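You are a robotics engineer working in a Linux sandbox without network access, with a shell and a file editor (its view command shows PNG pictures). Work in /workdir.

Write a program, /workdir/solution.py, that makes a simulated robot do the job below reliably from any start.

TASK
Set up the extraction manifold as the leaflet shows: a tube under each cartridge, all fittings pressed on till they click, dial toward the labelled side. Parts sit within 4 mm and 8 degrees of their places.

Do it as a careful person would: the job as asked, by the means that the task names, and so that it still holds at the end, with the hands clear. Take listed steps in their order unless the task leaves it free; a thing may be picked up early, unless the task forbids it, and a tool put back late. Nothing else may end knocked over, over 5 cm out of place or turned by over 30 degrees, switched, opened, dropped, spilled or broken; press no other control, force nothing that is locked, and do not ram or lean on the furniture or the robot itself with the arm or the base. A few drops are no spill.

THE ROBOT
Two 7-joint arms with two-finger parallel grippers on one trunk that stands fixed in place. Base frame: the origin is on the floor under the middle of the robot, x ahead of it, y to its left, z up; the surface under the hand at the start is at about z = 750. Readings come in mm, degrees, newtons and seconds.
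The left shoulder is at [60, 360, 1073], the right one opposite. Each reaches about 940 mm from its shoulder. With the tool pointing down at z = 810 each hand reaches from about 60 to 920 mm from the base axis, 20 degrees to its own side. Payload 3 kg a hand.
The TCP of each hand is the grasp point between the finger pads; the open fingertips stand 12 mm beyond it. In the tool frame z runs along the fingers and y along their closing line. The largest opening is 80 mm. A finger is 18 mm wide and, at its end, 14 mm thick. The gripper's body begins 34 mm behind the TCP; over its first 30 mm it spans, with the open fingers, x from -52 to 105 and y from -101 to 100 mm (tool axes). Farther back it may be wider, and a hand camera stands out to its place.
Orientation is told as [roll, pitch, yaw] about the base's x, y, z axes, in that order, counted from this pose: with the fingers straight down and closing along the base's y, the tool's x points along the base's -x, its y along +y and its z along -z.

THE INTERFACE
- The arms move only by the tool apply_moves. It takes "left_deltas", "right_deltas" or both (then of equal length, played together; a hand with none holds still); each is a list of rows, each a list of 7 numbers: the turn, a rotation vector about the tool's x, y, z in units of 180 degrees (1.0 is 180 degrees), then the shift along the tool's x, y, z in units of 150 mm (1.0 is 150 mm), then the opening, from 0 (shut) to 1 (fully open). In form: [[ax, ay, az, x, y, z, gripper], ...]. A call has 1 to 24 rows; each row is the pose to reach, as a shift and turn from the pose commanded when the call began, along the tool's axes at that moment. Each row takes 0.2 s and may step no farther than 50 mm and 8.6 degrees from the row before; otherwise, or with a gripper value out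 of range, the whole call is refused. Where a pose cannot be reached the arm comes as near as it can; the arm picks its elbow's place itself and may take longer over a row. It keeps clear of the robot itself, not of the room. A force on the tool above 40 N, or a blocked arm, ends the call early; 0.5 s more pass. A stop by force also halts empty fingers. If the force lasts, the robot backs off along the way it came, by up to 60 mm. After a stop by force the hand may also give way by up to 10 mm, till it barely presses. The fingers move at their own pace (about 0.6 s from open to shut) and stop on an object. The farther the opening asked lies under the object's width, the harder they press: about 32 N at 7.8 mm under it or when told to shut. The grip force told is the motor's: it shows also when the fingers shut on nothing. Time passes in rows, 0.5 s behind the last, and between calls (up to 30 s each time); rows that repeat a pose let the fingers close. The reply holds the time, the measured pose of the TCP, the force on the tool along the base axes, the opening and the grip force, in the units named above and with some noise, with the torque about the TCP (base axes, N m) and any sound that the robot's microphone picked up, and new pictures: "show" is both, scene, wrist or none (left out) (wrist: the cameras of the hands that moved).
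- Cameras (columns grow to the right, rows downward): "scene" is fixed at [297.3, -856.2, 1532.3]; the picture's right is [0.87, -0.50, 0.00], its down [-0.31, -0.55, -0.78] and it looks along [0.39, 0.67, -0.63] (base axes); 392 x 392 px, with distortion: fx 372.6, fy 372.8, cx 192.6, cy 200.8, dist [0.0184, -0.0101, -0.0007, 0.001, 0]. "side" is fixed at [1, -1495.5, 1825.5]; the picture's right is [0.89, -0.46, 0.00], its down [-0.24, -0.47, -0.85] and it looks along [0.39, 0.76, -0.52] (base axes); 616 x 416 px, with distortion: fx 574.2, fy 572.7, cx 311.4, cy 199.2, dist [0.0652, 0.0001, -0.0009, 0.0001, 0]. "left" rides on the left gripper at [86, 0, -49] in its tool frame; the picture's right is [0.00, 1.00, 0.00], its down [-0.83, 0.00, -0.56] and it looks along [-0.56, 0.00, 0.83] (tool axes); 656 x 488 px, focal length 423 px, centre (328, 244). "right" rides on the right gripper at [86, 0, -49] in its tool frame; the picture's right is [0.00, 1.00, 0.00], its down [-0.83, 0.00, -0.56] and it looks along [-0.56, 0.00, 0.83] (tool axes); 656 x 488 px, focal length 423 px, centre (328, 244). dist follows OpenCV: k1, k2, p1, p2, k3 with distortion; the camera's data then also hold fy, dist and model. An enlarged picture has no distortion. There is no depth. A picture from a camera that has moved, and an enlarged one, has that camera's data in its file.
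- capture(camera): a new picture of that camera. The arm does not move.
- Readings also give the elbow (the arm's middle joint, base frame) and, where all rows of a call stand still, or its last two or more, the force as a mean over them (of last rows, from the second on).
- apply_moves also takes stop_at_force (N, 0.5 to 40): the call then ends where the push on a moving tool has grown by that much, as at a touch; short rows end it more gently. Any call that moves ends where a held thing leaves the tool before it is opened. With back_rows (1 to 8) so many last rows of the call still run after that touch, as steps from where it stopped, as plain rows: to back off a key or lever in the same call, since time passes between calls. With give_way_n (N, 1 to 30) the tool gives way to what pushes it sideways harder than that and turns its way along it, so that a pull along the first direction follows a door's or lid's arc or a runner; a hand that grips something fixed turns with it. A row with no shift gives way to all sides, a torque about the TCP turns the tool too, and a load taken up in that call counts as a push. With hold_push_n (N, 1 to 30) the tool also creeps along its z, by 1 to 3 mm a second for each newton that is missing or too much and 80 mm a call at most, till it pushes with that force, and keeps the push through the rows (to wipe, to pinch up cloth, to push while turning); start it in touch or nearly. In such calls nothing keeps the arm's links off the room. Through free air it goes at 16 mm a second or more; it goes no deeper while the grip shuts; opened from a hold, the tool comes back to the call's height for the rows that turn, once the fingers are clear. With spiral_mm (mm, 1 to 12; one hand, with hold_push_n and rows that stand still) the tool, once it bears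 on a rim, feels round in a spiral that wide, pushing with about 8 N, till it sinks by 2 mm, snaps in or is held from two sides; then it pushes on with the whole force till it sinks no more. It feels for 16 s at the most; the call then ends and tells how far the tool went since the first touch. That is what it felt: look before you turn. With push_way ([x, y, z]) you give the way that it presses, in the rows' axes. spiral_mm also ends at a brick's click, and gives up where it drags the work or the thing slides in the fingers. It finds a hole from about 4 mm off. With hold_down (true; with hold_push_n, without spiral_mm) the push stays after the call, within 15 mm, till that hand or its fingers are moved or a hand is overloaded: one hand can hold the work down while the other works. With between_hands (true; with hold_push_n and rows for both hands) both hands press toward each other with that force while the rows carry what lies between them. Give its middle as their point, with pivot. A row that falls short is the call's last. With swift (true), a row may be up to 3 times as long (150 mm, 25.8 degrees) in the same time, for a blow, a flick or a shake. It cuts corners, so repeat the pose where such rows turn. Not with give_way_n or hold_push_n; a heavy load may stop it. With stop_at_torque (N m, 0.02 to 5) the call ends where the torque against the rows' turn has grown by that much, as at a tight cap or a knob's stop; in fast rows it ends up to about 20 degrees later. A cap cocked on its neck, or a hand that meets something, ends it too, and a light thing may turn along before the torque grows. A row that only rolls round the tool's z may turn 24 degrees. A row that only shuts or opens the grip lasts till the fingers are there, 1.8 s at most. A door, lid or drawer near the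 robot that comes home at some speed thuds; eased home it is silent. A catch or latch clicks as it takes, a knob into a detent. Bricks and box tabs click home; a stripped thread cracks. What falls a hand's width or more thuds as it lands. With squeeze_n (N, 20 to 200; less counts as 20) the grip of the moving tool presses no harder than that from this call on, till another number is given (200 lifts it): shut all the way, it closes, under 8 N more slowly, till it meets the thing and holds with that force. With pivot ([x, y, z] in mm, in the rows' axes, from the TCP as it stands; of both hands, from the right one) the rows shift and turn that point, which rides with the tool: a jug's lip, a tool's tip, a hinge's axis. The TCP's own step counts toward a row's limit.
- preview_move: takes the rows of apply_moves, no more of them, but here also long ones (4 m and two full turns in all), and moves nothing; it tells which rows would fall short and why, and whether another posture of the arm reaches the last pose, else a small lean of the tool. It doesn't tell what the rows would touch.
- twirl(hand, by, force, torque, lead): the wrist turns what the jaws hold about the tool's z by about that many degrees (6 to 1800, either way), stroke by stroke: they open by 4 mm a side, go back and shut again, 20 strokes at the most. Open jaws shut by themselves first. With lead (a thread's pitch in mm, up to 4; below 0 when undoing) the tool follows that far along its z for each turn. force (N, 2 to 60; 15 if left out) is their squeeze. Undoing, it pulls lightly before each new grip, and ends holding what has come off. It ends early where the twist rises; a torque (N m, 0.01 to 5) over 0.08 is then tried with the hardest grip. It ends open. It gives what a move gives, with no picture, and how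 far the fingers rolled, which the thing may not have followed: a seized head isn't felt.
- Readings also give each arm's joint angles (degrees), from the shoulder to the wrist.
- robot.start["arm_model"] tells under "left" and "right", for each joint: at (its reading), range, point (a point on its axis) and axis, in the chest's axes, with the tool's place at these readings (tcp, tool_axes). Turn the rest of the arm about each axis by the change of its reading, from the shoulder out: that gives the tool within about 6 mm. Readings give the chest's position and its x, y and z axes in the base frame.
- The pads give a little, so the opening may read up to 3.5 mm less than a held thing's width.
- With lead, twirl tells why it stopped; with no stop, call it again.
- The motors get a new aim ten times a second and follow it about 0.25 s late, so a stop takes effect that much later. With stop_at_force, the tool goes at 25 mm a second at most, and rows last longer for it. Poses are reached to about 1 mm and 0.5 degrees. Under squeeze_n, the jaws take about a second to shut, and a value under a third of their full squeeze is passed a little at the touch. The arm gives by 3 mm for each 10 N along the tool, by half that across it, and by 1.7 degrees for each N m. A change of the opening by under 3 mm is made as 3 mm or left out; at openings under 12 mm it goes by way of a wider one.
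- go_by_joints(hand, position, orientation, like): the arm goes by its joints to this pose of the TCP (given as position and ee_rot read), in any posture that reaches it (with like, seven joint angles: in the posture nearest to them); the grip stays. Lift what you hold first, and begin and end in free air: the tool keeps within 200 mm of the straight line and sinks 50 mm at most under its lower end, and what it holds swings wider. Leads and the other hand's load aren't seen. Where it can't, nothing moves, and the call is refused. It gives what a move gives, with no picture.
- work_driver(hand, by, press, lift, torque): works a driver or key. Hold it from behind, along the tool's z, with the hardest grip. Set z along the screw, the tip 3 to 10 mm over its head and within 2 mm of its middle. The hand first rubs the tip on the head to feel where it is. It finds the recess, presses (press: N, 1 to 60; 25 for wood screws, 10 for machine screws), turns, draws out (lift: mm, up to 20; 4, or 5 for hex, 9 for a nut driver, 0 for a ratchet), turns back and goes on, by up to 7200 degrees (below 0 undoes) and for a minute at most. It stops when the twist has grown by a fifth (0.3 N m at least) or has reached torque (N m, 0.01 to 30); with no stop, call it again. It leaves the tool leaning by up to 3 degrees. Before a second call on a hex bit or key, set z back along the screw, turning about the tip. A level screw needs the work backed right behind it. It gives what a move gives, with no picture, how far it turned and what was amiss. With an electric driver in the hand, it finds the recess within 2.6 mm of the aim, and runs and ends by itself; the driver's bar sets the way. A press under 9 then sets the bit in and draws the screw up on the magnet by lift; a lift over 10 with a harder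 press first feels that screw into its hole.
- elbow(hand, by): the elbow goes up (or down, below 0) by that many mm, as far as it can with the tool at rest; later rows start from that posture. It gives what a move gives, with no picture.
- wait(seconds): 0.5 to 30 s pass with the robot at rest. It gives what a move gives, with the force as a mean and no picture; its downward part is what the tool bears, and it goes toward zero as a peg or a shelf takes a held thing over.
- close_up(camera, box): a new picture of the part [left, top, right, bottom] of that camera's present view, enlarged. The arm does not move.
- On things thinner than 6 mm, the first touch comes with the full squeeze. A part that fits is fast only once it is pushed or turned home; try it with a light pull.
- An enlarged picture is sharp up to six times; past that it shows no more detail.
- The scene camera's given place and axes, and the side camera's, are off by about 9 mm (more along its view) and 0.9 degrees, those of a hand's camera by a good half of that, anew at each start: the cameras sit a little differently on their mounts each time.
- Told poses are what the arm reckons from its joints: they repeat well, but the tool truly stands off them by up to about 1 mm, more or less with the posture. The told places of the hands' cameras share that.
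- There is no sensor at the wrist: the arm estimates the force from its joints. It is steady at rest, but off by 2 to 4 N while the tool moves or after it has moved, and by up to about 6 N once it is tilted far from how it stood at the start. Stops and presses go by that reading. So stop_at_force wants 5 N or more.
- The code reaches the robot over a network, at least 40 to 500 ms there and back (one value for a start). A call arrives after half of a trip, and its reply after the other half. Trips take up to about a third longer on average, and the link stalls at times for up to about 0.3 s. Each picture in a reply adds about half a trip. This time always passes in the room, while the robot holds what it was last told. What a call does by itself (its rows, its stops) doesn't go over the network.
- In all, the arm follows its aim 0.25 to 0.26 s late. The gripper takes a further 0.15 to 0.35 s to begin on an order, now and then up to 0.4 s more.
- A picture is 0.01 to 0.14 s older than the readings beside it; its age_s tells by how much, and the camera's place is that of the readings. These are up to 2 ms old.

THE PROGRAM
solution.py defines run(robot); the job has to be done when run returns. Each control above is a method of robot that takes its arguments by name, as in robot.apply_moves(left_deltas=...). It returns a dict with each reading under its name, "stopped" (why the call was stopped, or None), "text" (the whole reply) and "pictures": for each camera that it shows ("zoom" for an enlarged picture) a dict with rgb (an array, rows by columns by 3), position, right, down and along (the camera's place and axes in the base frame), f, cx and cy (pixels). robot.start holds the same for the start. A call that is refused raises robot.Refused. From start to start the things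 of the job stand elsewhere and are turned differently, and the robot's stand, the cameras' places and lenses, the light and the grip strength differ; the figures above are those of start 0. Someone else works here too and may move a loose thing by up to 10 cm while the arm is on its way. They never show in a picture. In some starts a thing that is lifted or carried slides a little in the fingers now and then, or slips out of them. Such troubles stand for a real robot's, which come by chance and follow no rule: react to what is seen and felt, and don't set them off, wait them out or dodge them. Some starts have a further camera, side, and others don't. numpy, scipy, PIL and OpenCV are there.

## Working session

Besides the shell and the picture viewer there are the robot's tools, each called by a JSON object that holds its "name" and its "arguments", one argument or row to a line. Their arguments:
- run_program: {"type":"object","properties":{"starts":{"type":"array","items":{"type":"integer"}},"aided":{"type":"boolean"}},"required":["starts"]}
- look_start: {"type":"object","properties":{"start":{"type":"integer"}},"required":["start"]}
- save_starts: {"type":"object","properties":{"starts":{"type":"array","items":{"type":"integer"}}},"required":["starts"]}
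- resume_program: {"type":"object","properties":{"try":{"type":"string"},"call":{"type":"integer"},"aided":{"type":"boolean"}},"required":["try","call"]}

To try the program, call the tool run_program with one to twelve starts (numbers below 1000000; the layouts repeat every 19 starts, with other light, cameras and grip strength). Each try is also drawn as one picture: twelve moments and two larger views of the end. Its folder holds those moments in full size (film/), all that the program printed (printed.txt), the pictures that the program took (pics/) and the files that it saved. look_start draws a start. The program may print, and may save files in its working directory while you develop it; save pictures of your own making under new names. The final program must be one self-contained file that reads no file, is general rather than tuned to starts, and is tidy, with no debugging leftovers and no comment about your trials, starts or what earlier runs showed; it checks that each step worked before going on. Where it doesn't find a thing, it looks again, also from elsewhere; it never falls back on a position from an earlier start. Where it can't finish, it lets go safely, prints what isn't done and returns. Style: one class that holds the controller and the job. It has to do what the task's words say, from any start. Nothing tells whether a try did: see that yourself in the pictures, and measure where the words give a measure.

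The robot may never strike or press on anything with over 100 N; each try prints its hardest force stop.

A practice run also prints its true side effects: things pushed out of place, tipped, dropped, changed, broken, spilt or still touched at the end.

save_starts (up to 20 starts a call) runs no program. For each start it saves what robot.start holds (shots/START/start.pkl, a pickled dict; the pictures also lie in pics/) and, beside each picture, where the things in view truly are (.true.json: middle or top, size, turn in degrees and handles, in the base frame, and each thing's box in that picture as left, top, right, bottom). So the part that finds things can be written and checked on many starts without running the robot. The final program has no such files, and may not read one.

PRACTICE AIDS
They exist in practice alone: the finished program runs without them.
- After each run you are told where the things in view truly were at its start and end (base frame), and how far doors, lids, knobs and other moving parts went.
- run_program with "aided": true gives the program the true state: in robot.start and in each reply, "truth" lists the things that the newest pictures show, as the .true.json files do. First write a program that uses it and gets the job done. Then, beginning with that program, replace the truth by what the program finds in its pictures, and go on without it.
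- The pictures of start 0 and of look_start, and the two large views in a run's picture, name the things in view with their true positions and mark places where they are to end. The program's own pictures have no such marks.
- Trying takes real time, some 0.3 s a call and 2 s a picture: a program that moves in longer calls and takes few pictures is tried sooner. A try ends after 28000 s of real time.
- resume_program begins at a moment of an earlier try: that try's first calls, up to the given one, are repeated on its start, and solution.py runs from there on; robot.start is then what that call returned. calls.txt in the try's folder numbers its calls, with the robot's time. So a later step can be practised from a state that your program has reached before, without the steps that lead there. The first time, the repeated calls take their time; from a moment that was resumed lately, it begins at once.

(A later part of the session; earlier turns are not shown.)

```bash
cd /workdir && cat src/c_arm.py src/d_class.py
```

```text
# ---------------------------------------------------------------- arms

def chain(arm, joints):
    """The joints' places and axes and the tool's pose, for many postures at once."""
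    pose, places, axes = np.tile(arm.chest, (len(joints), 1, 1)), [], []
    for point, axis, angle in zip(arm.point, arm.axis, np.radians(joints - arm.at).T):
        places.append(pose[:, :3, :3] @ point + pose[:, :3, 3])
        axes.append(pose[:, :3, :3] @ axis)
        turn = np.tile(np.eye(4), (len(joints), 1, 1))
        turn[:, :3, :3] = Rotation.from_rotvec(np.outer(angle, axis)).as_matrix()
        turn[:, :3, 3] = point - turn[:, :3, :3] @ point
        pose = pose @ turn
    return np.stack(places, 1), np.stack(axes, 1), pose @ arm.tool


EASY_POSTURE = np.array([0, 10, 0, 110, 0, 65, -45.0])
STRAIN = np.array([0.1, 0.1, 1.5, 0.1, 0.4, 0.4, 0.1]) / 90 ** 2
OUT_OF_REACH = 100  # more strain than any posture has


def strain(arm, joints):
    """How awkward postures are: far from the easy one, or near a joint's end."""
    squeezed = np.maximum(0, 1 - np.minimum(joints - arm.low, arm.high - joints) / 12)
    return (joints - EASY_POSTURE) ** 2 @ STRAIN + (squeezed ** 2).sum(-1)


def nearest_postures(arm, tools, joints, easing=0):
    """Joint angles near the given ones for many tool poses, and whether they reach them."""
    for count in range(easing + 8):
        joints = np.clip(joints, arm.low, arm.high)
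        places, axes, now = chain(arm, joints)
        turn = Rotation.from_matrix(tools[:, :3, :3] @ now[:, :3, :3].transpose(0, 2, 1)).as_rotvec()
        error = np.c_[(tools[:, :3, 3] - now[:, :3, 3]) / 300, turn]
        levers = np.concatenate([np.cross(axes, now[:, None, :3, 3] - places) / 300, axes], 2)
        ease = np.zeros_like(joints)
        if count < easing:
            ease = np.radians(np.stack([strain(arm, joints - k) - strain(arm, joints + k) for k in np.eye(7)], 1) * 500)
            ease = np.clip(ease, -0.1, 0.1)
        miss = (error - np.einsum('nji,nj->ni', levers, ease))[..., None]
        step = ease + (levers @ np.linalg.solve(levers.transpose(0, 2, 1) @ levers + 0.002 * np.eye(6), miss))[..., 0]
        last, joints = joints, joints + np.degrees(step / np.maximum(1, np.abs(step).max(1, keepdims=True) / 0.35))
    return last, norm(error, axis=1) < 0.005


def postures(arm, tools):
    """Easy joint angles for many tool poses, and whether they reach them; if need be, the forearm twists or the elbow swings."""
    side = np.sign(arm.axis[0][2])
    bearing = heading((tools[:, :3, 3] - carry(arm.chest, arm.point[0])).T)
    roll = side * (bearing - heading(tools[:, :3, 1].T) + 90)
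    joints, strains = np.tile(EASY_POSTURE, (len(tools), 1)), np.full(len(tools), np.inf)
    for twisted, swung in ((0, 0), (110, 0), (-110, 0), (0, 50), (0, -50)):
        seeds = np.tile(EASY_POSTURE + [0, 0.7 * abs(swung), swung, 0, twisted, 0, 0], (len(tools), 1))
        seeds[:, 0], seeds[:, 6] = side * bearing - 1.1 * swung, (roll - twisted + 225) % 360 - 225
        again = np.flatnonzero(strains > 0.8)
        if len(again):
            found, reached = nearest_postures(arm, tools[again], seeds[again], 24)
            cost = np.where(reached, strain(arm, found), OUT_OF_REACH)
            better = cost < strains[again]
            joints[again[better]], strains[again[better]] = found[better], cost[better]
    return joints, strains < OUT_OF_REACH


def arm_balls(places, axes):
    """Balls that cover the wrist and the forearm, which bulges to one side."""
    wrist, forearm = places[5], places[3] - places[5]
    return np.array([[*(wrist + forearm * share), 65] for share in (0, 0.2, 0.45, 0.7, 1)]
                    + [[*(wrist + forearm * share + axes[5] * aside), 52] for share, aside in ((0, 80), (0.25, 70))]
                    + [[*places[6], 56]])


def glide(poses, shift, turn):
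    """Rows along a chain of poses, each of that shift and turn at the most, slower toward both ends."""
    legs = [untwist(inv(first) @ second) for first, second in zip(poses, poses[1:])]
    passed = np.cumsum([0] + [max(norm(leg[:3]) / shift, norm(leg[3:]) / turn, 1e-3) for leg in legs])
    shares = np.linspace(0, 1, int(1.5 * passed[-1]) + 2)[1:-1]
    marks = np.interp(shares ** 2 * (3 - 2 * shares) * passed[-1], passed, range(len(poses)))
    return [poses[int(mark)] @ twist(legs[int(mark)] * (mark % 1)) for mark in marks] + [poses[-1]]


def looking(eye, target, yaw=None):
    """The tool pose at which its camera looks from the eye at the target."""
    sight = np.subtract(target, eye)
    yaw = heading(sight) if yaw is None else yaw
    ahead = sight @ frame(yaw=yaw)[:3, 0]
    return frame(*eye, yaw, np.degrees(np.arctan2(-sight[2], ahead)) - 55.73) @ DOWN @ frame(*-CAMERA[:3, 3])


def room_at(tool, places, axes, body, solids, most):
    """The room round an arm: `body` covers its hand in the tool frame, `places` and `axes` are its joints'."""
    for pose, balls in [(tool, group) for group in body] + [(frame(), arm_balls(places, axes))]:
        most = room_around(pose, balls, solids, most) if most > 1 else most
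    return most


# ---------------------------------------------------------------- grips

# The width in the jaws, the fingertips' height on a standing thing, the TCP's place along a lying one, its length.
GRIP = {'stopcock': (12, 27, 35, 37), 'plug': (12, 12, 26.5, 26), 'cartridge': (15.5, 44.5, 59, 76.5),
        'tube': (16, 81, 88, 100), 'gauge': (42, 33, 45, 66), 'carrier': (14, 78, 0, 0), 'lid': (16, 30, 0, 0),
        'tank': (5, 105, 0, 0)}
ROUND = ('plug', 'cartridge', 'tube')
STICKS = ('tube', 'cartridge')
PLAY = 10  # how much wider than the thing the jaws open


def pad_depth(tilt):
    """How far the pads of a tilted hand reach under its TCP."""
    return 12 * np.cos(np.radians(tilt)) + 9 * abs(np.sin(np.radians(tilt)))


def grip(take, width, cost, skew=0, held=None):
    """A way to take a thing: the tool in its frame before and after the jaws have shut, and what speaks against it."""
    slant = np.radians(abs(skew))
    return SimpleNamespace(take=take, held=take if held is None else held, width=width, cost=cost + slant * 2,
                           opening=round(width / np.cos(slant) + 18 * np.tan(slant)) + PLAY)


def standing_grips(kind):
    width, tips, middle, _ = GRIP[kind]
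    tilts = (0, -12) if kind == 'stopcock' else (0, -8, 8, -16, 16, -25)
    if kind == 'tank':  # by its front wall
        return [grip(frame(-45, z=tips + pad_depth(0), yaw=spin) @ DOWN, width, 0) for spin in (-90, 90)]
    if kind == 'gauge':  # by the rim of its case, or by dial and back
        return ([grip(frame(back, z=middle, roll=roll) @ frame(yaw=spin, pitch=tilt) @ DOWN, width, abs(tilt) / 25 + abs(roll) / 30 + back / 20)
                 for spin in (0, 180) for tilt in tilts[:5] for roll in (0, -15, 15, -30, 30) for back in (0, 6)]
                + [grip(frame(z=middle + 5, yaw=spin, pitch=tilt) @ DOWN, 18, abs(tilt) / 25)
                   for spin in (-90, 90) for tilt in (*tilts, 25)])
    holds = [(tilt, 0) for tilt in tilts] + [(-25, 3)] * (kind == 'tube')
    return [grip(frame(z=tips + higher + pad_depth(tilt), yaw=spin, pitch=tilt) @ DOWN, width, abs(tilt) / 25 + higher / 12)
            for spin in range(0, 360, 15 if kind in RACK_SEATS else 180) for tilt, higher in holds]


def lying_grips(kind, pose, to_stand):
    """To stand a thing up, the hand leans halfway toward its top; to shift it, any grip will do."""
    width, _, along, length = GRIP[kind]

    def tool(place, yaw, tilt):
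        x, y, z = carry(pose, (0, 0, place))
        return inv(pose) @ frame(x, y, max(z - 5.2, BENCH + 0.8) + pad_depth(tilt), heading(pose[:3, 2]) + yaw, tilt) @ DOWN

    if to_stand:
        return [grip(tool(along, 0, tilt), width, abs(tilt - 51) / 50) for tilt in (51, 52.5, 46, 40)]
    middle = along if kind in ('stopcock', 'gauge') else SHAPES[kind][0][2][2, 3]
    sides = [grip(tool(middle + shift, yaw + skew, tilt), width, abs(tilt) / 80 + abs(shift) / 20, skew, tool(middle + shift, yaw, tilt))
             for shift in ((-4, -20, -34) if length > 70 else (0, 3)) for yaw in (0, 180)
             for tilt in (0, -20, 20, 40) for skew in (0, -20, 20, -40, 40)]
    if kind == 'stopcock':  # the pads must clear its handle
        handle = stack(moved(pose, SHAPES[kind][3:]))
        sides = [way for way in sides if room_around(pose @ way.take, hand_balls(19)[0], handle, 3) > 2.9]
    ends = [grip(tool(length / 2, yaw, tilt) @ frame(aside), length, 1.5 + abs(tilt) / 80 + abs(aside) / 10)
            for yaw in (-90, 90) for tilt in (0, -20, 20) for aside in (0, -5, 5) if length < 60 and tilt * aside == 0]
    return sides + ends


def strokes(kind, pose):
    """Straight pushes with a stick on a lying thing: where they begin, their way, and where they may take its middle."""
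    length, body = GRIP[kind][3], carry(pose, skin(SHAPES[kind], 3))
    middle = carry(pose, (0, 0, length / 2))
    level = BENCH + max((height for height in SHELVES if BENCH + height < body[:, 2].min() + 5), default=0)
    for yaw, aside in itertools.product(range(0, 360, 15), np.array([0, -0.1, 0.1, -0.25, 0.25, -0.4, 0.4]) * length):
        line = frame(*middle[:2], level + 2.5, yaw) @ frame(y=aside)
        ahead, beside, _ = carry(inv(line), body).T
        if np.abs(beside).min() < 2:
            behind = ahead[np.abs(beside) < 11].min() - 12
            way = line[:3, 0] * (ahead[np.abs(beside) < 2].min() - behind + 30)
            yield frame(*carry(line, (behind, 0, 0))), way, middle + line[:3, 0] * 38 / (1 + (5 * aside / length) ** 2)


# ---------------------------------------------------------------- the job

# Where the cameras look from and at, left hand and right hand together.
OVERVIEWS = ((((380, 150, 1170), (600, 150)), ((380, -420, 1170), (620, -420))),
             (((520, 400, 1110), (590, 130)), ((520, -190, 1110), (600, -450))),
             (((560, 110, 1130), (600, 110)), ((560, -310, 1130), (600, -310))),
             (((520, -60, 1110), (590, 160)), ((500, -600, 1110), (590, -330))),
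             (((400, 90, 1000), (540, 90)), ((390, -280, 1000), (560, -280))))
PARKING = {'left': frame(250, 660, 1100) @ DOWN, 'right': frame(250, -680, 1100) @ DOWN}

MOST_MOVES, MOST_SETBACKS = 40, 4  # for one step
SWING_ROOM = 140  # how far over the tallest thing the TCP stays when the arm goes by its joints
REACH = 738  # how far from its shoulder a hand can hold the gauge, clear of the cartridges

NEEDED = {'tube': 5, 'cartridge': 5, 'stopcock': 5, 'plug': 1, 'gauge': 1}
STANDING = {'rack': [frame(z=BENCH, yaw=yaw) for yaw in range(-30, 31, 3)],
            'tank': [frame(z=BENCH, yaw=yaw) for yaw in range(-45, 46, 3)],
            'lid': [frame(z=BENCH + 4, yaw=yaw) for yaw in range(0, 360, 6)],
            'carrier': [frame(z=BENCH + 4, yaw=yaw) for yaw in range(-90, 90, 10)]}
LYING = {'stopcock': [frame(z=6, pitch=90) @ frame(yaw=spin) for spin in (102, -102)],
         'cartridge': [frame(z=7.25, pitch=87.55)], 'plug': [frame(z=6, pitch=90)], 'tube': [frame(z=8, pitch=90)],
         'gauge': [frame(z=9, pitch=90) @ frame(yaw=spin) for spin in (0, 180)]}

# How far a fit may shift a thing (x, y, z) and turn it (about x, y, z), and the shares of its edges that it must meet.
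UPRIGHT = np.array([20, 20, 0.2, 0.05, 0.05, 10])
SEATED = np.array([2, 2, 1.5, 1, 1, 20])
LOOSE = np.array([10, 10, 1, 3, 3, 20])
IN_JAWS = np.array([0.4, 0.3, 1.5, 0.5, 2, 3])
SLID = np.array([5, 0.3, 5, 0.5, 15, 10])
NEAR_MOUTH = np.array([2, 2, 0.5, 0.05, 0.05, 0.3])
LABEL_BELOW = np.array([2, 0.1, 0.1, 0.05, 0.05, 0.3])
IN_ROW = np.array([0.05, 2, 3, 0.3, 0.05, 0.05])
ASKEW = np.array([10, 10, 6, 8, 8, 15])
FAINT, SEEN, CLEAR, SURE, FIRM = 0.2, 0.3, 0.42, 0.48, 0.62

# The leaflet's steps: what goes on or into what, its seat there, and how far under the mouth that seat lies.
# A number stands for the thing that was placed in that step.
STEPS = [('carrier', 'tank', frame(z=8), 114),
         *(('tube', 'carrier', frame(y=y, z=4), 59) for y in PLACES[:5]),
         ('lid', 'tank', frame(z=113), 9),
         *(('stopcock', 'lid', frame(y=y, z=20), 8) for y in PLACES[:5]),
         ('plug', 'lid', frame(y=PLACES[5], z=20), 8),
         *(('cartridge', step, frame(z=29), 8) for step in range(7, 12)),
         ('gauge', 'lid', frame(37, z=21), 10)]
FITTINGS = ('stopcock', 'plug', 'cartridge', 'gauge')
RACK_DEPTH = {'stopcock': 8, 'plug': 8, 'cartridge': 29.5, 'tube': 40, 'gauge': 10}


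def kind_of(name):
    return name.rstrip(' 0123456789')


class ManifoldJob:
    """Drives the robot, keeps track of where things are, and builds up the manifold."""

    def __init__(self, robot):
        self.robot, self.state = robot, robot.start
        self.arms = {hand: self.read_arm(robot.start['arm_model'][hand]) for hand in HANDS}
        self.opening = dict.fromkeys(HANDS, 80.0)
        self.mount = dict.fromkeys(HANDS, frame())
        self.white = {}
        self.things = {}  # name: (what holds it, its pose there)
        self.placed = {}  # step: name
        self.working = 'right'
        self.surveys, self.drawn = 0, False
        self.spent = []  # tool poses that are better not tried again
        self.doubted = []  # poses at which a close look showed nothing
        self.attempt = self.taken_at = self.in_trouble = self.clicked = None

    # ---- what is where

    def read_arm(self, model):
        chest, tool = frame(*self.state['chest position']), frame(*model['tcp'])
        chest[:3, :3], tool[:3, :3] = (Rotation.from_matrix(np.transpose(axes)).as_matrix()
                                       for axes in (self.state['chest axes'], model['tool_axes']))
        low, high = np.transpose(model['range']) + [[4], [-4]]
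        low[3] = 45  # an elbow any straighter gains no reach
        return SimpleNamespace(chest=chest, tool=tool, point=np.array(model['point']), axis=unit(np.array(model['axis'])),
                               at=np.array(model['at']), low=low, high=high)

    def joints(self, hand):
        return np.array(self.state[hand + '_joint angles'], float)

    def pose(self, name):
        if name is None:
            return frame()
        if name in HANDS:
            return frame(*self.state[name + '_position'], *self.state[name + '_ee_rot'][::-1]) @ DOWN
        holder, pose = self.things[name]
        return self.pose(holder) @ pose

    def note(self, name, pose, holder=None):
        self.things[name] = holder, inv(self.pose(holder)) @ pose

    def base(self, name):
        """The lowest thing of the stack that a thing is part of."""
        holder = self.things[name][0]
        return self.base(holder) if holder in self.things else name

    def shift(self, name, pose):
        """Notes that a thing has moved, and its whole stack with it."""
        base = self.base(name)
        self.note(base, pose @ inv(self.pose(name)) @ self.pose(base))

    def next_step(self):
        """The number of the first step that isn't done, and that step with its host's name."""
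        number = min(set(range(len(STEPS))) - set(self.placed))
        kind, host, seat, depth = STEPS[number]
        return number, (kind, self.placed.get(host, host), seat, depth)

    def held_by(self, holder):
        return [name for name, (other, _) in self.things.items() if other == holder]

    def shapes(self, without=()):
        return [solid for name in self.things if name not in without
                for solid in moved(self.pose(name), SHAPES[kind_of(name)])]

    def obstacles(self, without=()):
        keep_out = moved(self.pose('rack') if 'rack' in self.things else frame(500, z=BENCH), KEEP_OUT)
        return stack(self.shapes([*without, *self.held_by(self.working)]) + keep_out)

    # ---- moving

    def play(self, paths, **options):
        """Takes each hand through its tool poses; tells why it stopped, if it did."""
        starts = {hand: self.pose(hand) for hand in paths}
        length = max(map(len, paths.values()))
        for first in range(0, length, 24):
            rows = {}
            for hand, path in paths.items():
                part = [path[min(k, len(path) - 1)] for k in range(first, min(first + 24, length))]
                steps = [untwist(inv(starts[hand]) @ pose) for pose in part]
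                rows[hand + '_deltas'] = [np.r_[step[3:] / 180, step[:3] / 150, self.opening[hand] / 80].tolist()
                                          for step in steps]
                starts[hand] = part[-1]
            self.state = self.robot.apply_moves(**rows, **options)
            if self.state['stopped']:
                break
        return self.state['stopped']

    def move(self, hand, goal, pace=30, **options):
        return self.play({hand: glide([self.pose(hand), goal], pace, 6)}, **options)

    def set_jaws(self, hand, opening):
        self.opening[hand] = opening
        self.play({hand: [self.pose(hand)]})
        return self.state[hand + '_opening']

    def swing(self, hand, posture, halvings=3):
        """Goes to a posture by the joints, in shorter legs where that is refused; tells why it stopped, if it did."""
        goal = chain(self.arms[hand], posture[None])[2][0]
        yaw, pitch, roll = Rotation.from_matrix((goal @ DOWN)[:3, :3]).as_euler('ZYX', degrees=True)
        try:
            self.state = self.robot.go_by_joints(hand=hand, position=goal[:3, 3].tolist(),
                                                 orientation=[roll, pitch, yaw], like=posture.tolist())
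        except self.robot.Refused as refusal:
            halfway = (self.joints(hand) + posture) / 2
            return self.swing(hand, halfway, halvings - 1) or self.swing(hand, posture, halvings - 1) if halvings else str(refusal)
        return self.state['stopped']

    def body(self, hand):
        """Balls that cover the hand and what it holds, in the tool frame."""
        loads = [cover(moved(self.things[name][1], SHAPES[kind_of(name)]), 12) for name in self.held_by(hand)]
        return loads + hand_balls(round(max(self.opening[hand], self.state[hand + '_opening'])))

    def column(self, hand, tool, posture, heights):
        """The tool pose taken up to each height, drawn toward the shoulder as far as the reach asks, and its postures."""
        arm, pulls = self.arms[hand], (0, 15, 30, 50, 80, 120, -40, -80)
        inward = unit(carry(arm.chest, arm.point[0])[:2] - tool[:2, 3])
        tools = np.array([frame(*inward * np.clip(pull, -rise, rise), rise) @ tool
                          for rise in np.maximum(0, heights - tool[2, 3]) for pull in pulls])
        joints, reached = nearest_postures(arm, tools, [posture] * len(tools))
        reached = reached.reshape(len(heights), len(pulls))
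        chosen = np.maximum.accumulate((reached.argmax(1) + len(pulls) * np.arange(len(heights))) * reached.any(1))
        return tools[chosen], joints[chosen]

    def way(self, hand, start, goal, posture, lowest):
        """Tool poses up from the start, across, and down to the goal, as low as is clear; the postures at the corners."""
        body, solids = self.body(hand), self.obstacles()
        heights = np.arange(min(start[2, 3], goal[2, 3]), 1230, 25)
        ups, firsts = self.column(hand, start, self.joints(hand), heights)
        downs, lasts = self.column(hand, goal, posture, heights)
        for k in np.flatnonzero(heights >= lowest):
            length = gap(ups[k], downs[k])[0] + 2.5 * np.abs(lasts[k] - firsts[k]).max()
            places, axes, tools = chain(self.arms[hand], np.linspace(firsts[k], lasts[k], int(length / 25) + 2))
            if all(room_at(*each, body, solids, 18) >= 18 for each in zip(tools, places, axes)):
                break
        return [start, *ups[:k + 1]], [ups[k], *tools[1:-1], downs[k]], [*downs[k::-1], goal], firsts[k], lasts[k]

    def travel(self, hand, goal, lift=0):
        """Goes straight up by `lift`, then over everything to the goal.

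        Where the forearm has to twist, the arm goes by its joints. That way can't be foreseen, so it is taken high up.
        """
        (posture,), _ = postures(self.arms[hand], goal[None])
        tops = [pose[2, 3] + np.abs(pose[2, :3]) @ half for *_, pose, half in self.shapes(self.held_by(hand))]
        high = max(tops, default=np.inf) + SWING_ROOM
        for by_joints in (False, True):
            now = self.pose(hand)
            up, across, down, first, last = self.way(hand, raised(now, lift), goal, posture, by_joints * min(high, 1200))
            rise = (glide([now, up[0]], 30, 6) if lift else []) + glide(up, 60, 12)
            if by_joints:
                stop = (self.play({hand: rise}, swift=True) or self.swing(hand, last)
                        or self.play({hand: glide([self.pose(hand), *down[1:]], 60, 12)}, swift=True))
            elif abs(last[2] - first[2]) < 25 and abs(last[4] - first[4]) < 35:
                rows = rise + [up[-1]] + glide(across, 80, 16) + [down[0]] + glide(down, 45, 12)
                stop, lift = self.play({hand: rows}, swift=True), 0
            else:
                continue
            if stop:
                raise RuntimeError(f'the {hand} arm was stopped on its way: {stop}')
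            if np.all(np.less(gap(self.pose(hand), goal), (8, 3))):
                return
        raise RuntimeError(f'the {hand} arm does not get there')

    def park(self, hand):
        if gap(self.pose(hand), PARKING[hand])[0] > 20:
            self.travel(hand, PARKING[hand])

    # ---- seeing

    def look(self, hand, points=None):
        """A picture from the hand's camera; with points, enlarged to the part that holds them."""
        if points is None:
            picture = self.robot.capture(camera=hand)['pictures'][hand]
        else:
            whole = SimpleNamespace(pose=self.pose(hand) @ CAMERA @ self.mount[hand], focal=422.9, centre=SIZE / 2)
            pixels = np.clip(project(whole, points), 0, SIZE)
            half = SIZE / 2 * np.clip(((np.ptp(pixels, axis=0) + 44) / SIZE).max(), 1 / 6, 1)
            middle = np.clip((pixels.min(0) + pixels.max(0)) / 2, half, SIZE - half)
            picture = self.robot.close_up(camera=hand, box=np.r_[middle - half, middle + half].tolist())['pictures']['zoom']
        told = frame(*picture['position'])
        told[:3, :3] = Rotation.from_matrix(np.c_[picture['right'], picture['down'], picture['along']]).as_matrix()
        rgb = np.ascontiguousarray(picture['rgb'])
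        white = self.white.setdefault(hand, np.median(rgb.reshape(-1, 3), 0) + 1)
        return SimpleNamespace(rgb=rgb, image=balanced(rgb, white), told=told, pose=told @ self.mount[hand],
                               focal=picture['f'], centre=np.array([picture['cx'], picture['cy']]) - 0.5,
                               hand=moved(self.pose(hand), hand_shape(self.state[hand + '_opening'])))

    def overview(self):
        """Both hands go round the bench, by another way each time; gives each one's views."""
        views, aside = {hand: [] for hand in HANDS}, (0, (0, 50, 20), (-30, -50, 20))[self.surveys % 3]
        for stations in OVERVIEWS[:-1] if self.placed else OVERVIEWS:
            self.play({hand: glide([self.pose(hand), looking(np.add(eye, aside), (*target, BENCH))], 90, 20)
                       for hand, (eye, target) in zip(HANDS, stations)}, swift=True)
            for hand in HANDS:
                views[hand].append(self.look(hand))
        return views
```

```bash
cd /workdir && cat src/f_plan.py src/g_work.py
```

```text
    # ---- planning

    def feasible(self, hand, tools, costs, openings, solids, lift, ways=0):
        """Yields those tool poses that the open hand can come to, go their way from and rise from, the likeliest first.

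        Each comes as its index, its cost, and that cost with the want of room round the hand added.
        """
        arm, openings, ways = self.arms[hand], np.broadcast_to(openings, len(tools)), np.broadcast_to(ways, (len(tools), 3))
        joints, reached = postures(arm, tools)
        failures = sum(norm((tools - spent)[:, :3] * [40, 40, 40, 1], axis=(1, 2)) < 15 for spent in self.spent)
        reached, costs = reached & (failures < 2), costs + 1.5 * failures
        for nearby in (tools @ frame(z=-60), raised(tools, lift + 15)):
            if reached.any():
                reached[reached] = nearest_postures(arm, nearby[reached], joints[reached])[1]
        costs, (places, axes, _) = np.where(reached, costs + strain(arm, joints), np.inf), chain(arm, joints)
        for k in np.argsort(costs)[:np.isfinite(costs).sum()]:
            room, back = 9, -tools[k, :3, 2]
            for shift in (0 * back, 20 * back, 60 * back, (0, 0, 15), (0, 0, lift + 15), ways[k])[:5 + ways[k].any()]:
                if room >= 2.5:
                    room = room_at(frame(*shift) @ tools[k], places[k] + shift, axes[k], hand_balls(openings[k]), solids, room)
            if room >= 2.5:
                yield k, costs[k], costs[k] + ((9 - room) / 6.5) ** 2

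    def grips(self, hand, name, start, to_stand, lift):
        """The grips by which the hand can take a thing at `start`, or the one that it has, with their costs."""
        kind, (holder, held), usable = kind_of(name), self.things[name], {}
        if holder in HANDS:  # to be stood up, its tip must be in the camera's sight
            fit_for_it = holder == hand and not (to_stand and held[0, 2] > 0.5)
            return [(grip(inv(held), self.state[hand + '_opening'] + 1, 0), 0)] if fit_for_it else []
        ways = standing_grips(kind) if upright(start) else lying_grips(kind, start, to_stand)
        solids, body = self.obstacles([name]), cover(SHAPES[kind], 6, -1)
        found = self.feasible(hand, np.array([start @ way.take for way in ways]), np.array([way.cost for way in ways]),
                              [way.opening for way in ways], solids, lift)
        for k, _, cost in sorted(found, key=lambda each: each[2]):
            swing = untwist(ways[k].take @ inv(ways[k].held))  # as the jaws shut
            if norm(swing) < 1 or all(room_around(start @ twist(swing * share), body, solids, 2) > 1.5 for share in (0.5, 1)):
                alike = ways[k].held[2] if kind in ROUND else ways[k].held  # a round thing can be turned as need be
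                usable.setdefault((alike.round(2) + 0).tobytes(), (ways[k], cost + 0.2 * (hand != self.working)))
        return list(usable.values())

    def transfer(self, name, start, host, seats, depth, costs=0, act=None, ways=0):
        """The best hand and grip that take a thing from `start` to one of the seats on the host, if any do."""
        solids, best = self.obstacles([name]), None
        goals, costs = self.pose(host) @ np.array(seats), np.broadcast_to(costs, len(seats))
        ways = np.broadcast_to(ways, (len(seats), 3))
        lift = RACK_DEPTH.get(kind_of(name), 10) if self.things[name][0] == 'rack' else 10
        play = PLAY + 8 * ((kind_of(name), host) == ('cartridge', 'rack') and depth > 0)  # it leans, and its flange might catch
        for hand in HANDS:
            usable = self.grips(hand, name, start, upright(goals[0]), lift)
            pairs = list(itertools.product(usable[:1000 // len(goals) + 3], range(len(goals))))
            if not pairs:
                continue
            found = self.feasible(hand, np.array([goals[goal] @ way.held for (way, _), goal in pairs]),
                                  np.array([cost + costs[goal] for (_, cost), goal in pairs]),
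                                  [round(way.width) + play for (way, _), _ in pairs], solids, depth,
                                  [ways[goal] for _, goal in pairs])
            for tried, (k, least, cost) in enumerate(found):
                if best and least + tried / 100 >= best.cost:
                    break
                (way, _), goal = pairs[k]
                eye = (raised(goals[goal] @ way.held, depth + 4) @ CAMERA)[:3, 3]
                watched = carry(goals[goal], [(0, 0, depth + height) for height in (4, 14, 24)])
                cost += 2 * np.mean(cast(solids, eye, watched)[1] < norm(watched - eye, axis=1) - 8)
                if not best or cost < best.cost:
                    best = SimpleNamespace(name=name, hand=hand, grip=way, host=host, seat=seats[goal],
                                           depth=depth, lift=lift, cost=cost, act=act or self.put, way=ways[goal])
        return best

    def to_seat(self, name, start, step):
        """The move that does a step of the leaflet."""
        kind, host, seat, depth = step
        spins = range(0, 360, 15 if kind in ROUND else 360)
        if upright(start) and kind_of(name) == kind:
            return self.transfer(name, start, host, [seat @ frame(yaw=spin) for spin in spins], depth)

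    def free_holes(self, kind, step=15):
        taken = [self.things[other][1][:2, 3] for other in self.held_by('rack')]
        return np.array([seat @ frame(yaw=spin) for seat in RACK_SEATS.get(kind, ()) for spin in range(0, 360, step)
                         if all(norm(seat[:2, 3] - place) > 12 for place in taken)]).reshape(-1, 4, 4)

    def to_rack(self, name, start, _):
        """The move that stands a thing in a free hole of the rack, as near to the tank as may be."""
        holder, now = self.things[name]
        seats = self.free_holes(kind_of(name))
        seats = seats[seats[:, 1, 3] < (now[1, 3] - 20 if holder == 'rack' else np.inf)]
        if len(seats):
            return self.transfer(name, start, 'rack', seats, RACK_DEPTH[kind_of(name)], seats[:, 1, 3] / 100)

    def cost_among(self, things, name, start, step):
        """What a step would cost if these were the things."""
        known, self.things = self.things, things
        move, self.things = self.to_seat(name, start, step), known
        return move.cost if move else np.inf

    def turned(self, name, start, step, things=None):
        """The move that turns a thing in its hole, all or part of the way, so that it can be taken as the step needs it."""
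        kind, rack = kind_of(name), self.pose('rack')
        if self.things[name][0] != 'rack' or kind in ROUND:
            return None
        hole = min(RACK_SEATS[kind], key=lambda seat: gap(rack @ seat, start)[0])
        seats = [hole @ frame(yaw=spin) for spin in range(0, 360, 30)]
        costs = [self.cost_among(things or self.things, name, rack @ seat, step) for seat in seats]
        holds = [{(hand, way.held.tobytes()) for hand in HANDS for way, _ in self.grips(hand, name, rack @ seat, True, 10)}
                 for seat in seats]
        for _ in range(2):
            costs = [min([cost] + [later + 10 for later, theirs in zip(costs, holds) if mine & theirs])
                     for cost, mine in zip(costs, holds)]
        move = self.transfer(name, start, 'rack', seats, RACK_DEPTH[kind], costs)
        return move if move and gap(rack @ move.seat, start)[1] > 10 else None

    def to_bench(self, name, start, _):
        """The move that lays a lying thing down elsewhere, where it can be taken for standing up."""
        kind, solids, rack = kind_of(name), self.obstacles([name]), self.pose('rack')
        if self.things[name][0] in HANDS:
            start = self.taken_at @ self.things[name][1]
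        if upright(start) or kind not in LYING:
            return None
        flat = min((frame(yaw=heading(start[:3, 2])) @ stance for stance in LYING[kind]), key=lambda pose: gap(pose, start)[1])
        if kind != 'gauge':
            flat = flat @ frame(yaw=heading((inv(flat) @ start)[:3, 0]))
        flat[:2, 3] -= (flat @ SHAPES[kind][0][2])[:2, 3]
        body, way = cover(SHAPES[kind], 10, -1), lying_grips(kind, raised(flat, BENCH), True)[0]
        spots = (frame(-80, y, 0, yaw) @ flat for y in range(-270, 300, 45) for yaw in range(0, 360, 30))
        seats = np.array([seat for seat in spots if room_around(rack @ seat, body, solids, 25) >= 25]).reshape(-1, 4, 4)
        holes, costs = self.free_holes(kind), np.full(len(seats), np.inf)
        for hand in HANDS if len(seats) and len(holes) else ():
            standing = self.feasible(hand, rack @ holes @ way.held, holes[:, 1, 3] / 200, way.opening, solids, 10)
            for _, _, later in itertools.islice(standing, 1):
                for k, _, cost in self.feasible(hand, rack @ seats @ way.take, np.abs(seats[:, 1, 3]) / 500, way.opening, solids, 10):
                    costs[k] = min(costs[k], cost + later)
        if np.isfinite(costs).any():
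            return self.transfer(name, start, 'rack', seats[np.isfinite(costs)], 0, costs[np.isfinite(costs)])

    def swept(self, name, start, _):
        """The move that pushes a lying thing toward the open, with a tube or a cartridge for a stick."""
        def cramped(point):
            room = room_around(frame(*point[:2], BENCH + 6), np.array([[0, 0, 0, -1e-6]]), solids, 60)
            return 60 - room + max(0, carry(inv(rack), point)[0] + 60)

        sticks = [other for other in self.held_by(self.working) or self.held_by('rack') if kind_of(other) in STICKS]
        if upright(start) or not sticks or self.things[name][0]:
            return None
        solids, rack, pushes = self.obstacles([name]), self.pose('rack'), []
        shaft = np.array([[0, 0, height, 8.0] for height in range(12, 80, 6)])
        now = cramped(carry(start, (0, 0, GRIP[kind_of(name)][3] / 2)))
        for begin, way, outcome in strokes(kind_of(name), start):
            room = min(room_around(frame(*way * share) @ begin, shaft, solids, 6) for share in np.linspace(0, 1, 7))
            if room >= 2 and cramped(outcome) < now - 4:
                pushes.append((cramped(outcome) / 8 - room / 4, begin, way))
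        pushes = [(cost, inv(rack) @ begin @ frame(yaw=spin), way)
                  for cost, begin, way in sorted(pushes, key=lambda push: push[0])[:8] for spin in range(0, 360, 30)]
        for stick in sorted(sticks, key=lambda other: (STICKS.index(kind_of(other)), -self.pose(other)[1, 3])) if pushes else ():
            costs, seats, ways = zip(*pushes)
            move = self.transfer(stick, self.pose(stick), 'rack', seats, 0, costs, functools.partial(self.sweep, name), ways)
            if move:
                return move

    def near_tank(self):
        """Where the tank is to stand: as it does, or up to 4 cm nearer, so that the gauge's socket is within reach."""
        socket = carry(self.pose('tank'), (37, 0, 0))[:2]
        inward = min((carry(arm.chest, arm.point[0])[:2] - socket for arm in self.arms.values()), key=norm)
        return frame(*unit(inward) * np.clip(norm(inward) - REACH, 0, 40) * (not self.drawn)) @ self.pose('tank')

    def choose(self, names, step):
        """The best move for one of these things: the step itself, a stop on the way, or clearing a neighbour away."""
        lying = [name for name in self.held_by(None) if not upright(self.pose(name))]
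        nearby = [name for name in lying if name not in names
                  and any(gap(self.pose(name), self.pose(other))[0] < 200 for other in names if other in lying)]
        for these, how in ((names, self.to_seat), (names, self.to_rack), (names, self.turned), (names, self.to_bench),
                           (names, self.swept), (nearby, self.to_rack), (nearby, self.to_bench)):
            for name in these:
                move = how(name, self.pose(name), step)
                if move:
                    return move

    def make_room(self, step):
        """Before the tank is built on: the move that clears away what lies beside it, or that draws it nearer."""
        place = self.near_tank()
        walls = stack(moved(place, SHAPES['tank']))
        move = self.choose([name for name in self.held_by(None) if not upright(self.pose(name))
                            and room_around(self.pose(name), cover(SHAPES[kind_of(name)], 10, -1), walls, 65) < 65], step)
        if not move and gap(place, self.pose('tank'))[0] > 5:
            return self.transfer('tank', self.pose('tank'), 'rack', [inv(self.pose('rack')) @ place], 0, act=self.draw)
        return move

    def gauge_turned(self):
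        """Before the lid is in the way: the move that turns the gauge, if it couldn't be taken beside the whole manifold."""
        for name in (name for name in self.held_by('rack') if kind_of(name) == 'gauge'):
            later = {other: self.things[other] for other in ('rack', 'tank', name)}
            for number, (kind, host, seat, _) in enumerate(STEPS[:-1]):
                later[f'{kind} {number}' if kind in NEEDED else kind] = host if host in STANDING else f'stopcock {host}', seat
            if self.cost_among(later, name, self.pose(name), STEPS[-1]) > 3:
                return self.turned(name, self.pose(name), STEPS[-1], later)

    def plan(self, step):
        """The next move toward a step. What the hand holds comes first, and one stick is kept while it may be needed."""
        kind, held = step[0], self.held_by(self.working)
        if 'rack' not in self.things or 'tank' not in self.things:
            raise RuntimeError('the rack and the tank are not both to be seen')
        wanted = sorted((name for name in self.held_by(None) + self.held_by('rack') if kind_of(name) == kind),
                        key=lambda name: gap(self.pose(name), self.pose('tank'))[0])
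        lying = [name for name in wanted if not upright(self.pose(name))]
        move = self.make_room(step) if kind == 'carrier' else self.gauge_turned() if kind == 'lid' else None
        if lying and kind in STICKS and len(wanted) - len(lying) + len(held) < 2:
            move = self.choose(lying, step)
        move = move or self.choose(held if kind in map(kind_of, held) else wanted, step)
        if held and not (move and move.name in held):
            move = self.choose(held, step)
        if not move:
            raise RuntimeError(f'no {kind} can be reached' if wanted or held else f'no {kind} is to be seen')
        return move

    # ---- handling

    def close_look(self, hand, name, more=()):
        return self.look(hand, np.vstack([skin(moved(self.pose(name), SHAPES[kind_of(name)]), 50), *more]))

    def check_tank(self, hand):
        """Only the label and the barb tell where the glass is, and they show best from the front."""
        self.travel(hand, self.pose('tank') @ looking((-190, 70, 190), (-47, 45, 20), 0))
        if not self.refit('tank', [self.close_look(hand, 'tank')], UPRIGHT):
            raise RuntimeError('the tank is not where it was')

    def check_at_rest(self, hand, name):
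< truncated lines 226-242 >
...n the jaws; it may have slid or turned between the pads."""
        kind, tool, others = kind_of(name), self.pose(hand), self.shapes([name])
        pose, score = best_fit(kind, spun(kind, self.pose(name)), [view], others, IN_JAWS, (4, 2, 1.2, 1.2), tool)
        if score < FIRM:
            slid = [tool @ frame(x, 0, z, pitch=pitch) @ self.things[name][1]
                    for x in (0, -6, 6) for z in (3, -3, 9) for pitch in (0, -15, 15, -30, 30, -45, 45)]
            other, _ = best_fit(kind, slid, [view], others, SLID, (5, 3, 2), tool)
            other, better = best_fit(kind, spun(kind, other), [view], others, SLID, (4, 2, 1.2, 1.2), tool)
            if better > score + 0.1:
                pose, score = other, better
        if score < SEEN:
            raise RuntimeError(f'the {kind} is not seen in the jaws')
        self.note(name, pose, hand)

    def take(self, move):
        """Takes hold of the thing; tells False, with nothing touched, if it lies otherwise than was thought."""
        name, hand, way = move.name, move.hand, move.grip
        if hand != self.working:
            self.park(self.working)
        self.working, self.opening[hand] = hand, way.opening
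        if 'tank' in (name, move.host):
            self.check_tank(hand)
        planned = self.pose(name) @ way.take
        self.attempt = planned
        self.travel(hand, planned @ frame(z=-60))
        if name != 'tank':
            self.check_at_rest(hand, name)
        tool = self.pose(name) @ way.take
        if np.any(np.greater(gap(tool, planned), (4, 8))):
            return False
        tool = frame(*tool[:2, 3], planned[2, 3], untwist(tool @ inv(planned))[5]) @ frame(*-planned[:3, 3]) @ planned
        if (self.move(hand, tool @ frame(z=-25), 20) or self.move(hand, tool, 8, stop_at_force=10)
                or (inv(tool) @ self.pose(hand))[2, 3] < -3):
            self.move(hand, tool @ frame(z=-60))
            raise RuntimeError(f'the hand met something on its way to the {kind_of(name)}')
        off = untwist(inv(self.pose(hand)) @ self.pose(name) @ way.take)
        if not -4 < self.set_jaws(hand, 0) - way.width < 2.5:
            self.set_jaws(hand, way.opening)
            self.move(hand, tool @ frame(z=-60))
            raise RuntimeError(f'the {kind_of(name)} was missed')
        self.things[name], self.taken_at = (hand, twist(off * [1, 0, 1, 0, 1, 0]) @ inv(way.held)), tool
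        return True

    def holding(self, move, seat, height):
        """The tool pose that holds the thing so high over its seat."""
        return raised(seat, height) @ inv(self.things[move.name][1])

    def aim(self, move):
        """Brings the thing just over the mouth, looking from two heights; gives its seat, or None if the thing has slid."""
        name, hand, host = move.name, move.hand, move.host
        seat, views = self.pose(host) @ move.seat, []
        mouth = frame(*raised(seat, move.depth)[:3, 3])
        self.attempt = self.holding(move, seat, 0)
        if not upright(seat):
            self.travel(hand, self.holding(move, seat, 18), move.lift)
            return seat
        for height in (45 if move.depth and host == 'rack' else 18, 4) if move.depth else (18,):
            if views:
                self.move(hand, self.holding(move, seat, move.depth + height), 15)
            else:
                self.travel(hand, self.holding(move, seat, move.depth + height), move.lift)
            views.append(self.close_look(hand, name, [carry(mouth, list(itertools.product((-15, 15), (-35, 35), [0])))]))
            self.check_in_jaws(hand, name, views[-1])
            if np.any(np.greater(gap(inv(self.things[name][1]), move.grip.held), (4, 5))):
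                return None
            views[-1].hand += moved(self.pose(name), SHAPES[kind_of(name)])
            if move.depth and host != 'carrier':
                slack, least = (LABEL_BELOW, FAINT) if host == 'tank' else (NEAR_MOUTH, SEEN)
                pose, score = fit(kind_of(host), self.pose(host), views, self.shapes([name, host]), slack, axes=mouth)
                if score >= least:
                    seat = pose @ move.seat
                elif 0 < score < {'tank': 0, 'rack': FAINT / 2}.get(host, SEEN):
                    raise RuntimeError(f'the {kind_of(host)} is not where it was')
        if move.depth and host != 'rack':
            self.shift(host, frame(*(seat - self.pose(host) @ move.seat)[:2, 3]) @ self.pose(host))
        return seat

    def ease(self, hand):
        """Takes back the push that the arm, like a spring, still holds."""
        if self.state[hand + '_ft_force'][2] > 4:
            self.move(hand, raised(self.pose(hand), 0.3 * self.state[hand + '_ft_force'][2]))

    def insert(self, move, seat):
        """Lowers the thing into its seat; wherever it bears on a rim, it feels round for the way in. Tells if it is home."""
        def height():
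            return self.pose(move.name)[2, 3] - seat[2, 3]

        def lower(to, **options):
            self.move(hand, raised(self.pose(hand), to - height()), 8, **options)

        hand = move.hand
        if not move.depth:
            self.move(hand, self.holding(move, seat, 0.7), 8, stop_at_force=8)
            return True
        aim, spirals = move.depth - 4, 0
        self.move(hand, self.holding(move, seat, aim), 5)
        for _ in range(5):
            if height() > aim + 2:
                if spirals == 2:
                    break
                self.ease(hand)
                self.play({hand: [self.pose(hand)] * 4}, hold_push_n=8, spiral_mm=4, push_way=(-self.pose(hand)[2, :3]).tolist())
                self.ease(hand)
                spirals += 1
            if height() > 10:
                lower(3, stop_at_force=12)
            aim = max(height() - 5, -1)
            lower(aim)
            if height() < 4:
                return True
        return False

    def press(self, move, seat):
        """Pushes a fitting straight home, harder at each go unless it bears on the rim. Tells if it has clicked."""
        for force in (24, 33, 38):
            self.play({move.hand: [self.holding(move, seat, height) for height in np.linspace(move.depth + 2, -18, 24)]},
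                      stop_at_force=force)
            if any(sound in self.state.get('heard', '') for sound in ('snap', 'click')):
                self.clicked = self.next_step()[0]
                return True
            if self.pose(move.name)[2, 3] > seat[2, 3] + move.depth - 1.5:
                break
            self.move(move.hand, self.holding(move, seat, move.depth + 2), 8)
        return False

    def let_go(self, hand, name):
        """Opens the jaws, the wider the more room there is, and rises."""
        self.ease(hand)
        tool, solids = self.pose(hand), self.obstacles([name])
        least, *wider = (min(80, round(self.state[hand + '_opening']) + PLAY + more) for more in (1, 5, 9, 13))
        roomy = [opening for opening in wider if all(room_around(raised(tool, height), balls, solids, 3) >= 3
                                                     for height in (0, 15, 30) for balls in hand_balls(opening)[:2])]
        self.set_jaws(hand, max([least, *roomy]))
        self.move(hand, raised(self.pose(hand), 45), 20)

    def put(self, move):
        """Brings the held thing to its seat and lets go; tells False, still holding it, if it has slid in the jaws."""
        name, hand, seat = move.name, move.hand, self.aim(move)
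        if seat is None:
            return False
        if not (self.press if move.host != 'rack' and kind_of(name) in FITTINGS else self.insert)(move, seat):
            self.move(hand, self.holding(move, seat, move.depth + 15))
            raise RuntimeError(f'the {kind_of(name)} does not go in')
        self.things[name] = move.host, move.seat
        self.let_go(hand, name)
        self.check_at_rest(hand, name)
        if move.host == 'tank':  # what sits in the glass shows better where that is
            found, self.things[name] = self.pose(name), (move.host, move.seat)
            self.shift(name, found)
        return True

    def sweep(self, name, move):
        """Pushes a lying thing along the bench with the held stick, and looks where it has got to."""
        hand, seat = move.hand, self.aim(move)
        if seat is None:
            return
        begin, there = self.holding(move, seat, 0), self.pose(name)[:3, 3] + move.way / 2
        self.spent.append(begin)
        if not self.move(hand, begin, 8, stop_at_force=6):
            self.move(hand, frame(*move.way) @ begin, 8, stop_at_force=6)
            self.move(hand, frame(*unit(move.way) * -4) @ self.pose(hand))
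        self.move(hand, raised(self.pose(hand), 45), 20)
        self.forget(name)
        self.travel(hand, looking(there + (-90, 75, 270), there + (0, 75, 0)))
        self.find(kind_of(name), self.lying(kind_of(name), [self.look(hand)]))
        if name not in self.things:
            raise RuntimeError(f'the {kind_of(name)} is out of sight')

    def draw(self, move):
        """Slides the tank along the bench, its front wall lifted a little."""
        hand, start = move.hand, self.pose(move.hand)
        goal = frame(*(self.pose('rack') @ move.seat - self.pose('tank'))[:2, 3]) @ start
        self.play({hand: [raised(start, 3), *glide([raised(start, 3), raised(goal, 3)], 4, 6), goal]})
        self.note('tank', frame(*(self.pose(hand) - start)[:2, 3]) @ inv(self.pose(hand) @ inv(start)) @ self.pose('tank'))
        self.drawn = True
        self.let_go(hand, 'tank')

    # ---- the whole job

    def survey(self):
        self.opening = dict.fromkeys(HANDS, 80)
        views = self.overview()
        for hand in () if self.surveys else HANDS:
            self.mount[hand] = camera_mount(views[hand])
        self.surveys += 1
        self.find_all([view for pair in zip(*views.values()) for view in pair])
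        self.park('left' if self.working == 'right' else 'right')

    def set_down(self, hand, name):
        """Sets a thing down by feel, however it sits in the jaws: a big one where it was taken, a small one in the open."""
        tool, solids = self.taken_at, self.obstacles()
        if kind_of(name) in NEEDED:
            places = list(itertools.product((-45, -65, -85), range(-260, 300, 20)))
            spots = np.array([self.pose('rack') @ frame(x, y, 14) @ DOWN for x, y in places])
            costs = [-room_around(spot, np.array([[0, 0, -20, -1e-6]]), solids, 70) / 10 - x / 40 for spot, (x, _) in zip(spots, places)]
            tool = spots[next(self.feasible(hand, spots, np.array(costs), 30, solids, 100), [np.argmin(costs)])[0]]
        self.travel(hand, raised(tool, 110), 15)
        self.move(hand, tool, 8, stop_at_force=6)
        self.forget(name)
        self.let_go(hand, name)

    def free_hand(self):
        """Puts away what the hand holds, in the rack if that can be done."""
        hand = self.working
        for name in self.held_by(hand):
            if self.set_jaws(hand, 0) < 5:
                self.forget(name)
                continue
            move, self.in_trouble = None if self.in_trouble == name else self.to_rack(name, self.pose(name), None), name
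            if not (move and self.put(move)):
                self.set_down(hand, name)
        self.in_trouble = None
        if self.surveys:
            self.travel(hand, PARKING[hand], 30)

    def do_step(self):
        """Makes moves until the next step is done."""
        number, step = self.next_step()
        for _ in range(MOST_MOVES):
            move = self.plan(step)
            if (self.held_by(move.hand) or self.take(move)) and move.act(move) and move.host != 'rack':
                self.placed[number] = move.name
                return
        raise RuntimeError(f'no way was found to bring a {step[0]} to its place')

    def push_down(self, top):
        """Presses on a thing's top with the shut fingertips."""
        tools = np.array([top @ frame(z=27, yaw=spin) @ DOWN for spin in range(0, 360, 90)])
        for hand in sorted(HANDS, key=lambda hand: hand != self.working):
            for k, _, _ in self.feasible(hand, tools, np.zeros(len(tools)), 0, self.obstacles(), 10):
                if hand != self.working:
                    self.park(self.working)
                self.working, self.opening[hand] = hand, 0
                self.travel(hand, tools[k])
                self.move(hand, raised(tools[k], -32), 2, stop_at_force=24)
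                self.move(hand, raised(tools[k], 20))
                return

    def inspect(self):
        """Looks the finished row of cartridges over, and presses home any that stands proud of the others."""
        names = [name for _, name in sorted(self.placed.items()) if kind_of(name) == 'cartridge']
        seats = [self.pose('lid') @ frame(y=y, z=49) for y in PLACES[:5]]
        self.travel(self.working, self.pose('lid') @ looking((-160, 14, 215), (0, 14, 85), 0))
        view = self.look(self.working, np.vstack([carry(seat, [(0, 0, 0), (0, 0, 80)]) for seat in seats]))
        fits = [fit('cartridge', seat, [view], self.shapes([name]), IN_ROW, axes=seat) for name, seat in zip(names, seats)]
        level = np.median([pose[2, 3] for pose, _ in fits])
        for name, (pose, score) in zip(names, fits):
            if score < FAINT / 2:
                self.forget(name)
                raise RuntimeError('a cartridge has come off')
            if pose[2, 3] > level + 1.1:
                self.push_down(pose @ frame(z=GRIP['cartridge'][3]))

    def build(self):
        """Goes through the steps. After a setback it frees the hand and looks the bench over again."""
        setbacks = collections.Counter()
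        while len(self.placed) < len(STEPS):
            try:
                self.free_hand()
                self.survey()
                while len(self.placed) < len(STEPS):
                    self.do_step()
                self.inspect()
            except (RuntimeError, self.robot.Refused) as trouble:
                self.report(trouble)
                self.spent += [] if self.attempt is None else [self.attempt]
                self.attempt = None
                setbacks[len(self.placed)] += 1
                if setbacks[len(self.placed)] > MOST_SETBACKS:
                    return

    def report(self, trouble):
        print(f'Setback: {trouble}.')

    def finish(self):
        """Leaves the hands empty and clear, and tells what isn't done."""
        for _ in range(3):
            try:
                self.free_hand()
                break
            except (RuntimeError, self.robot.Refused) as trouble:
                self.report(trouble)
        left = collections.Counter(kind for step, (kind, *_) in enumerate(STEPS) if step not in self.placed)
        print('Not in place: ' + ', '.join(f'{number} x {kind}' for kind, number in left.items()) if left else 'The manifold is set up.')


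def run(robot):
    job = ManifoldJob(robot)
    job.build()
    job.finish()
```

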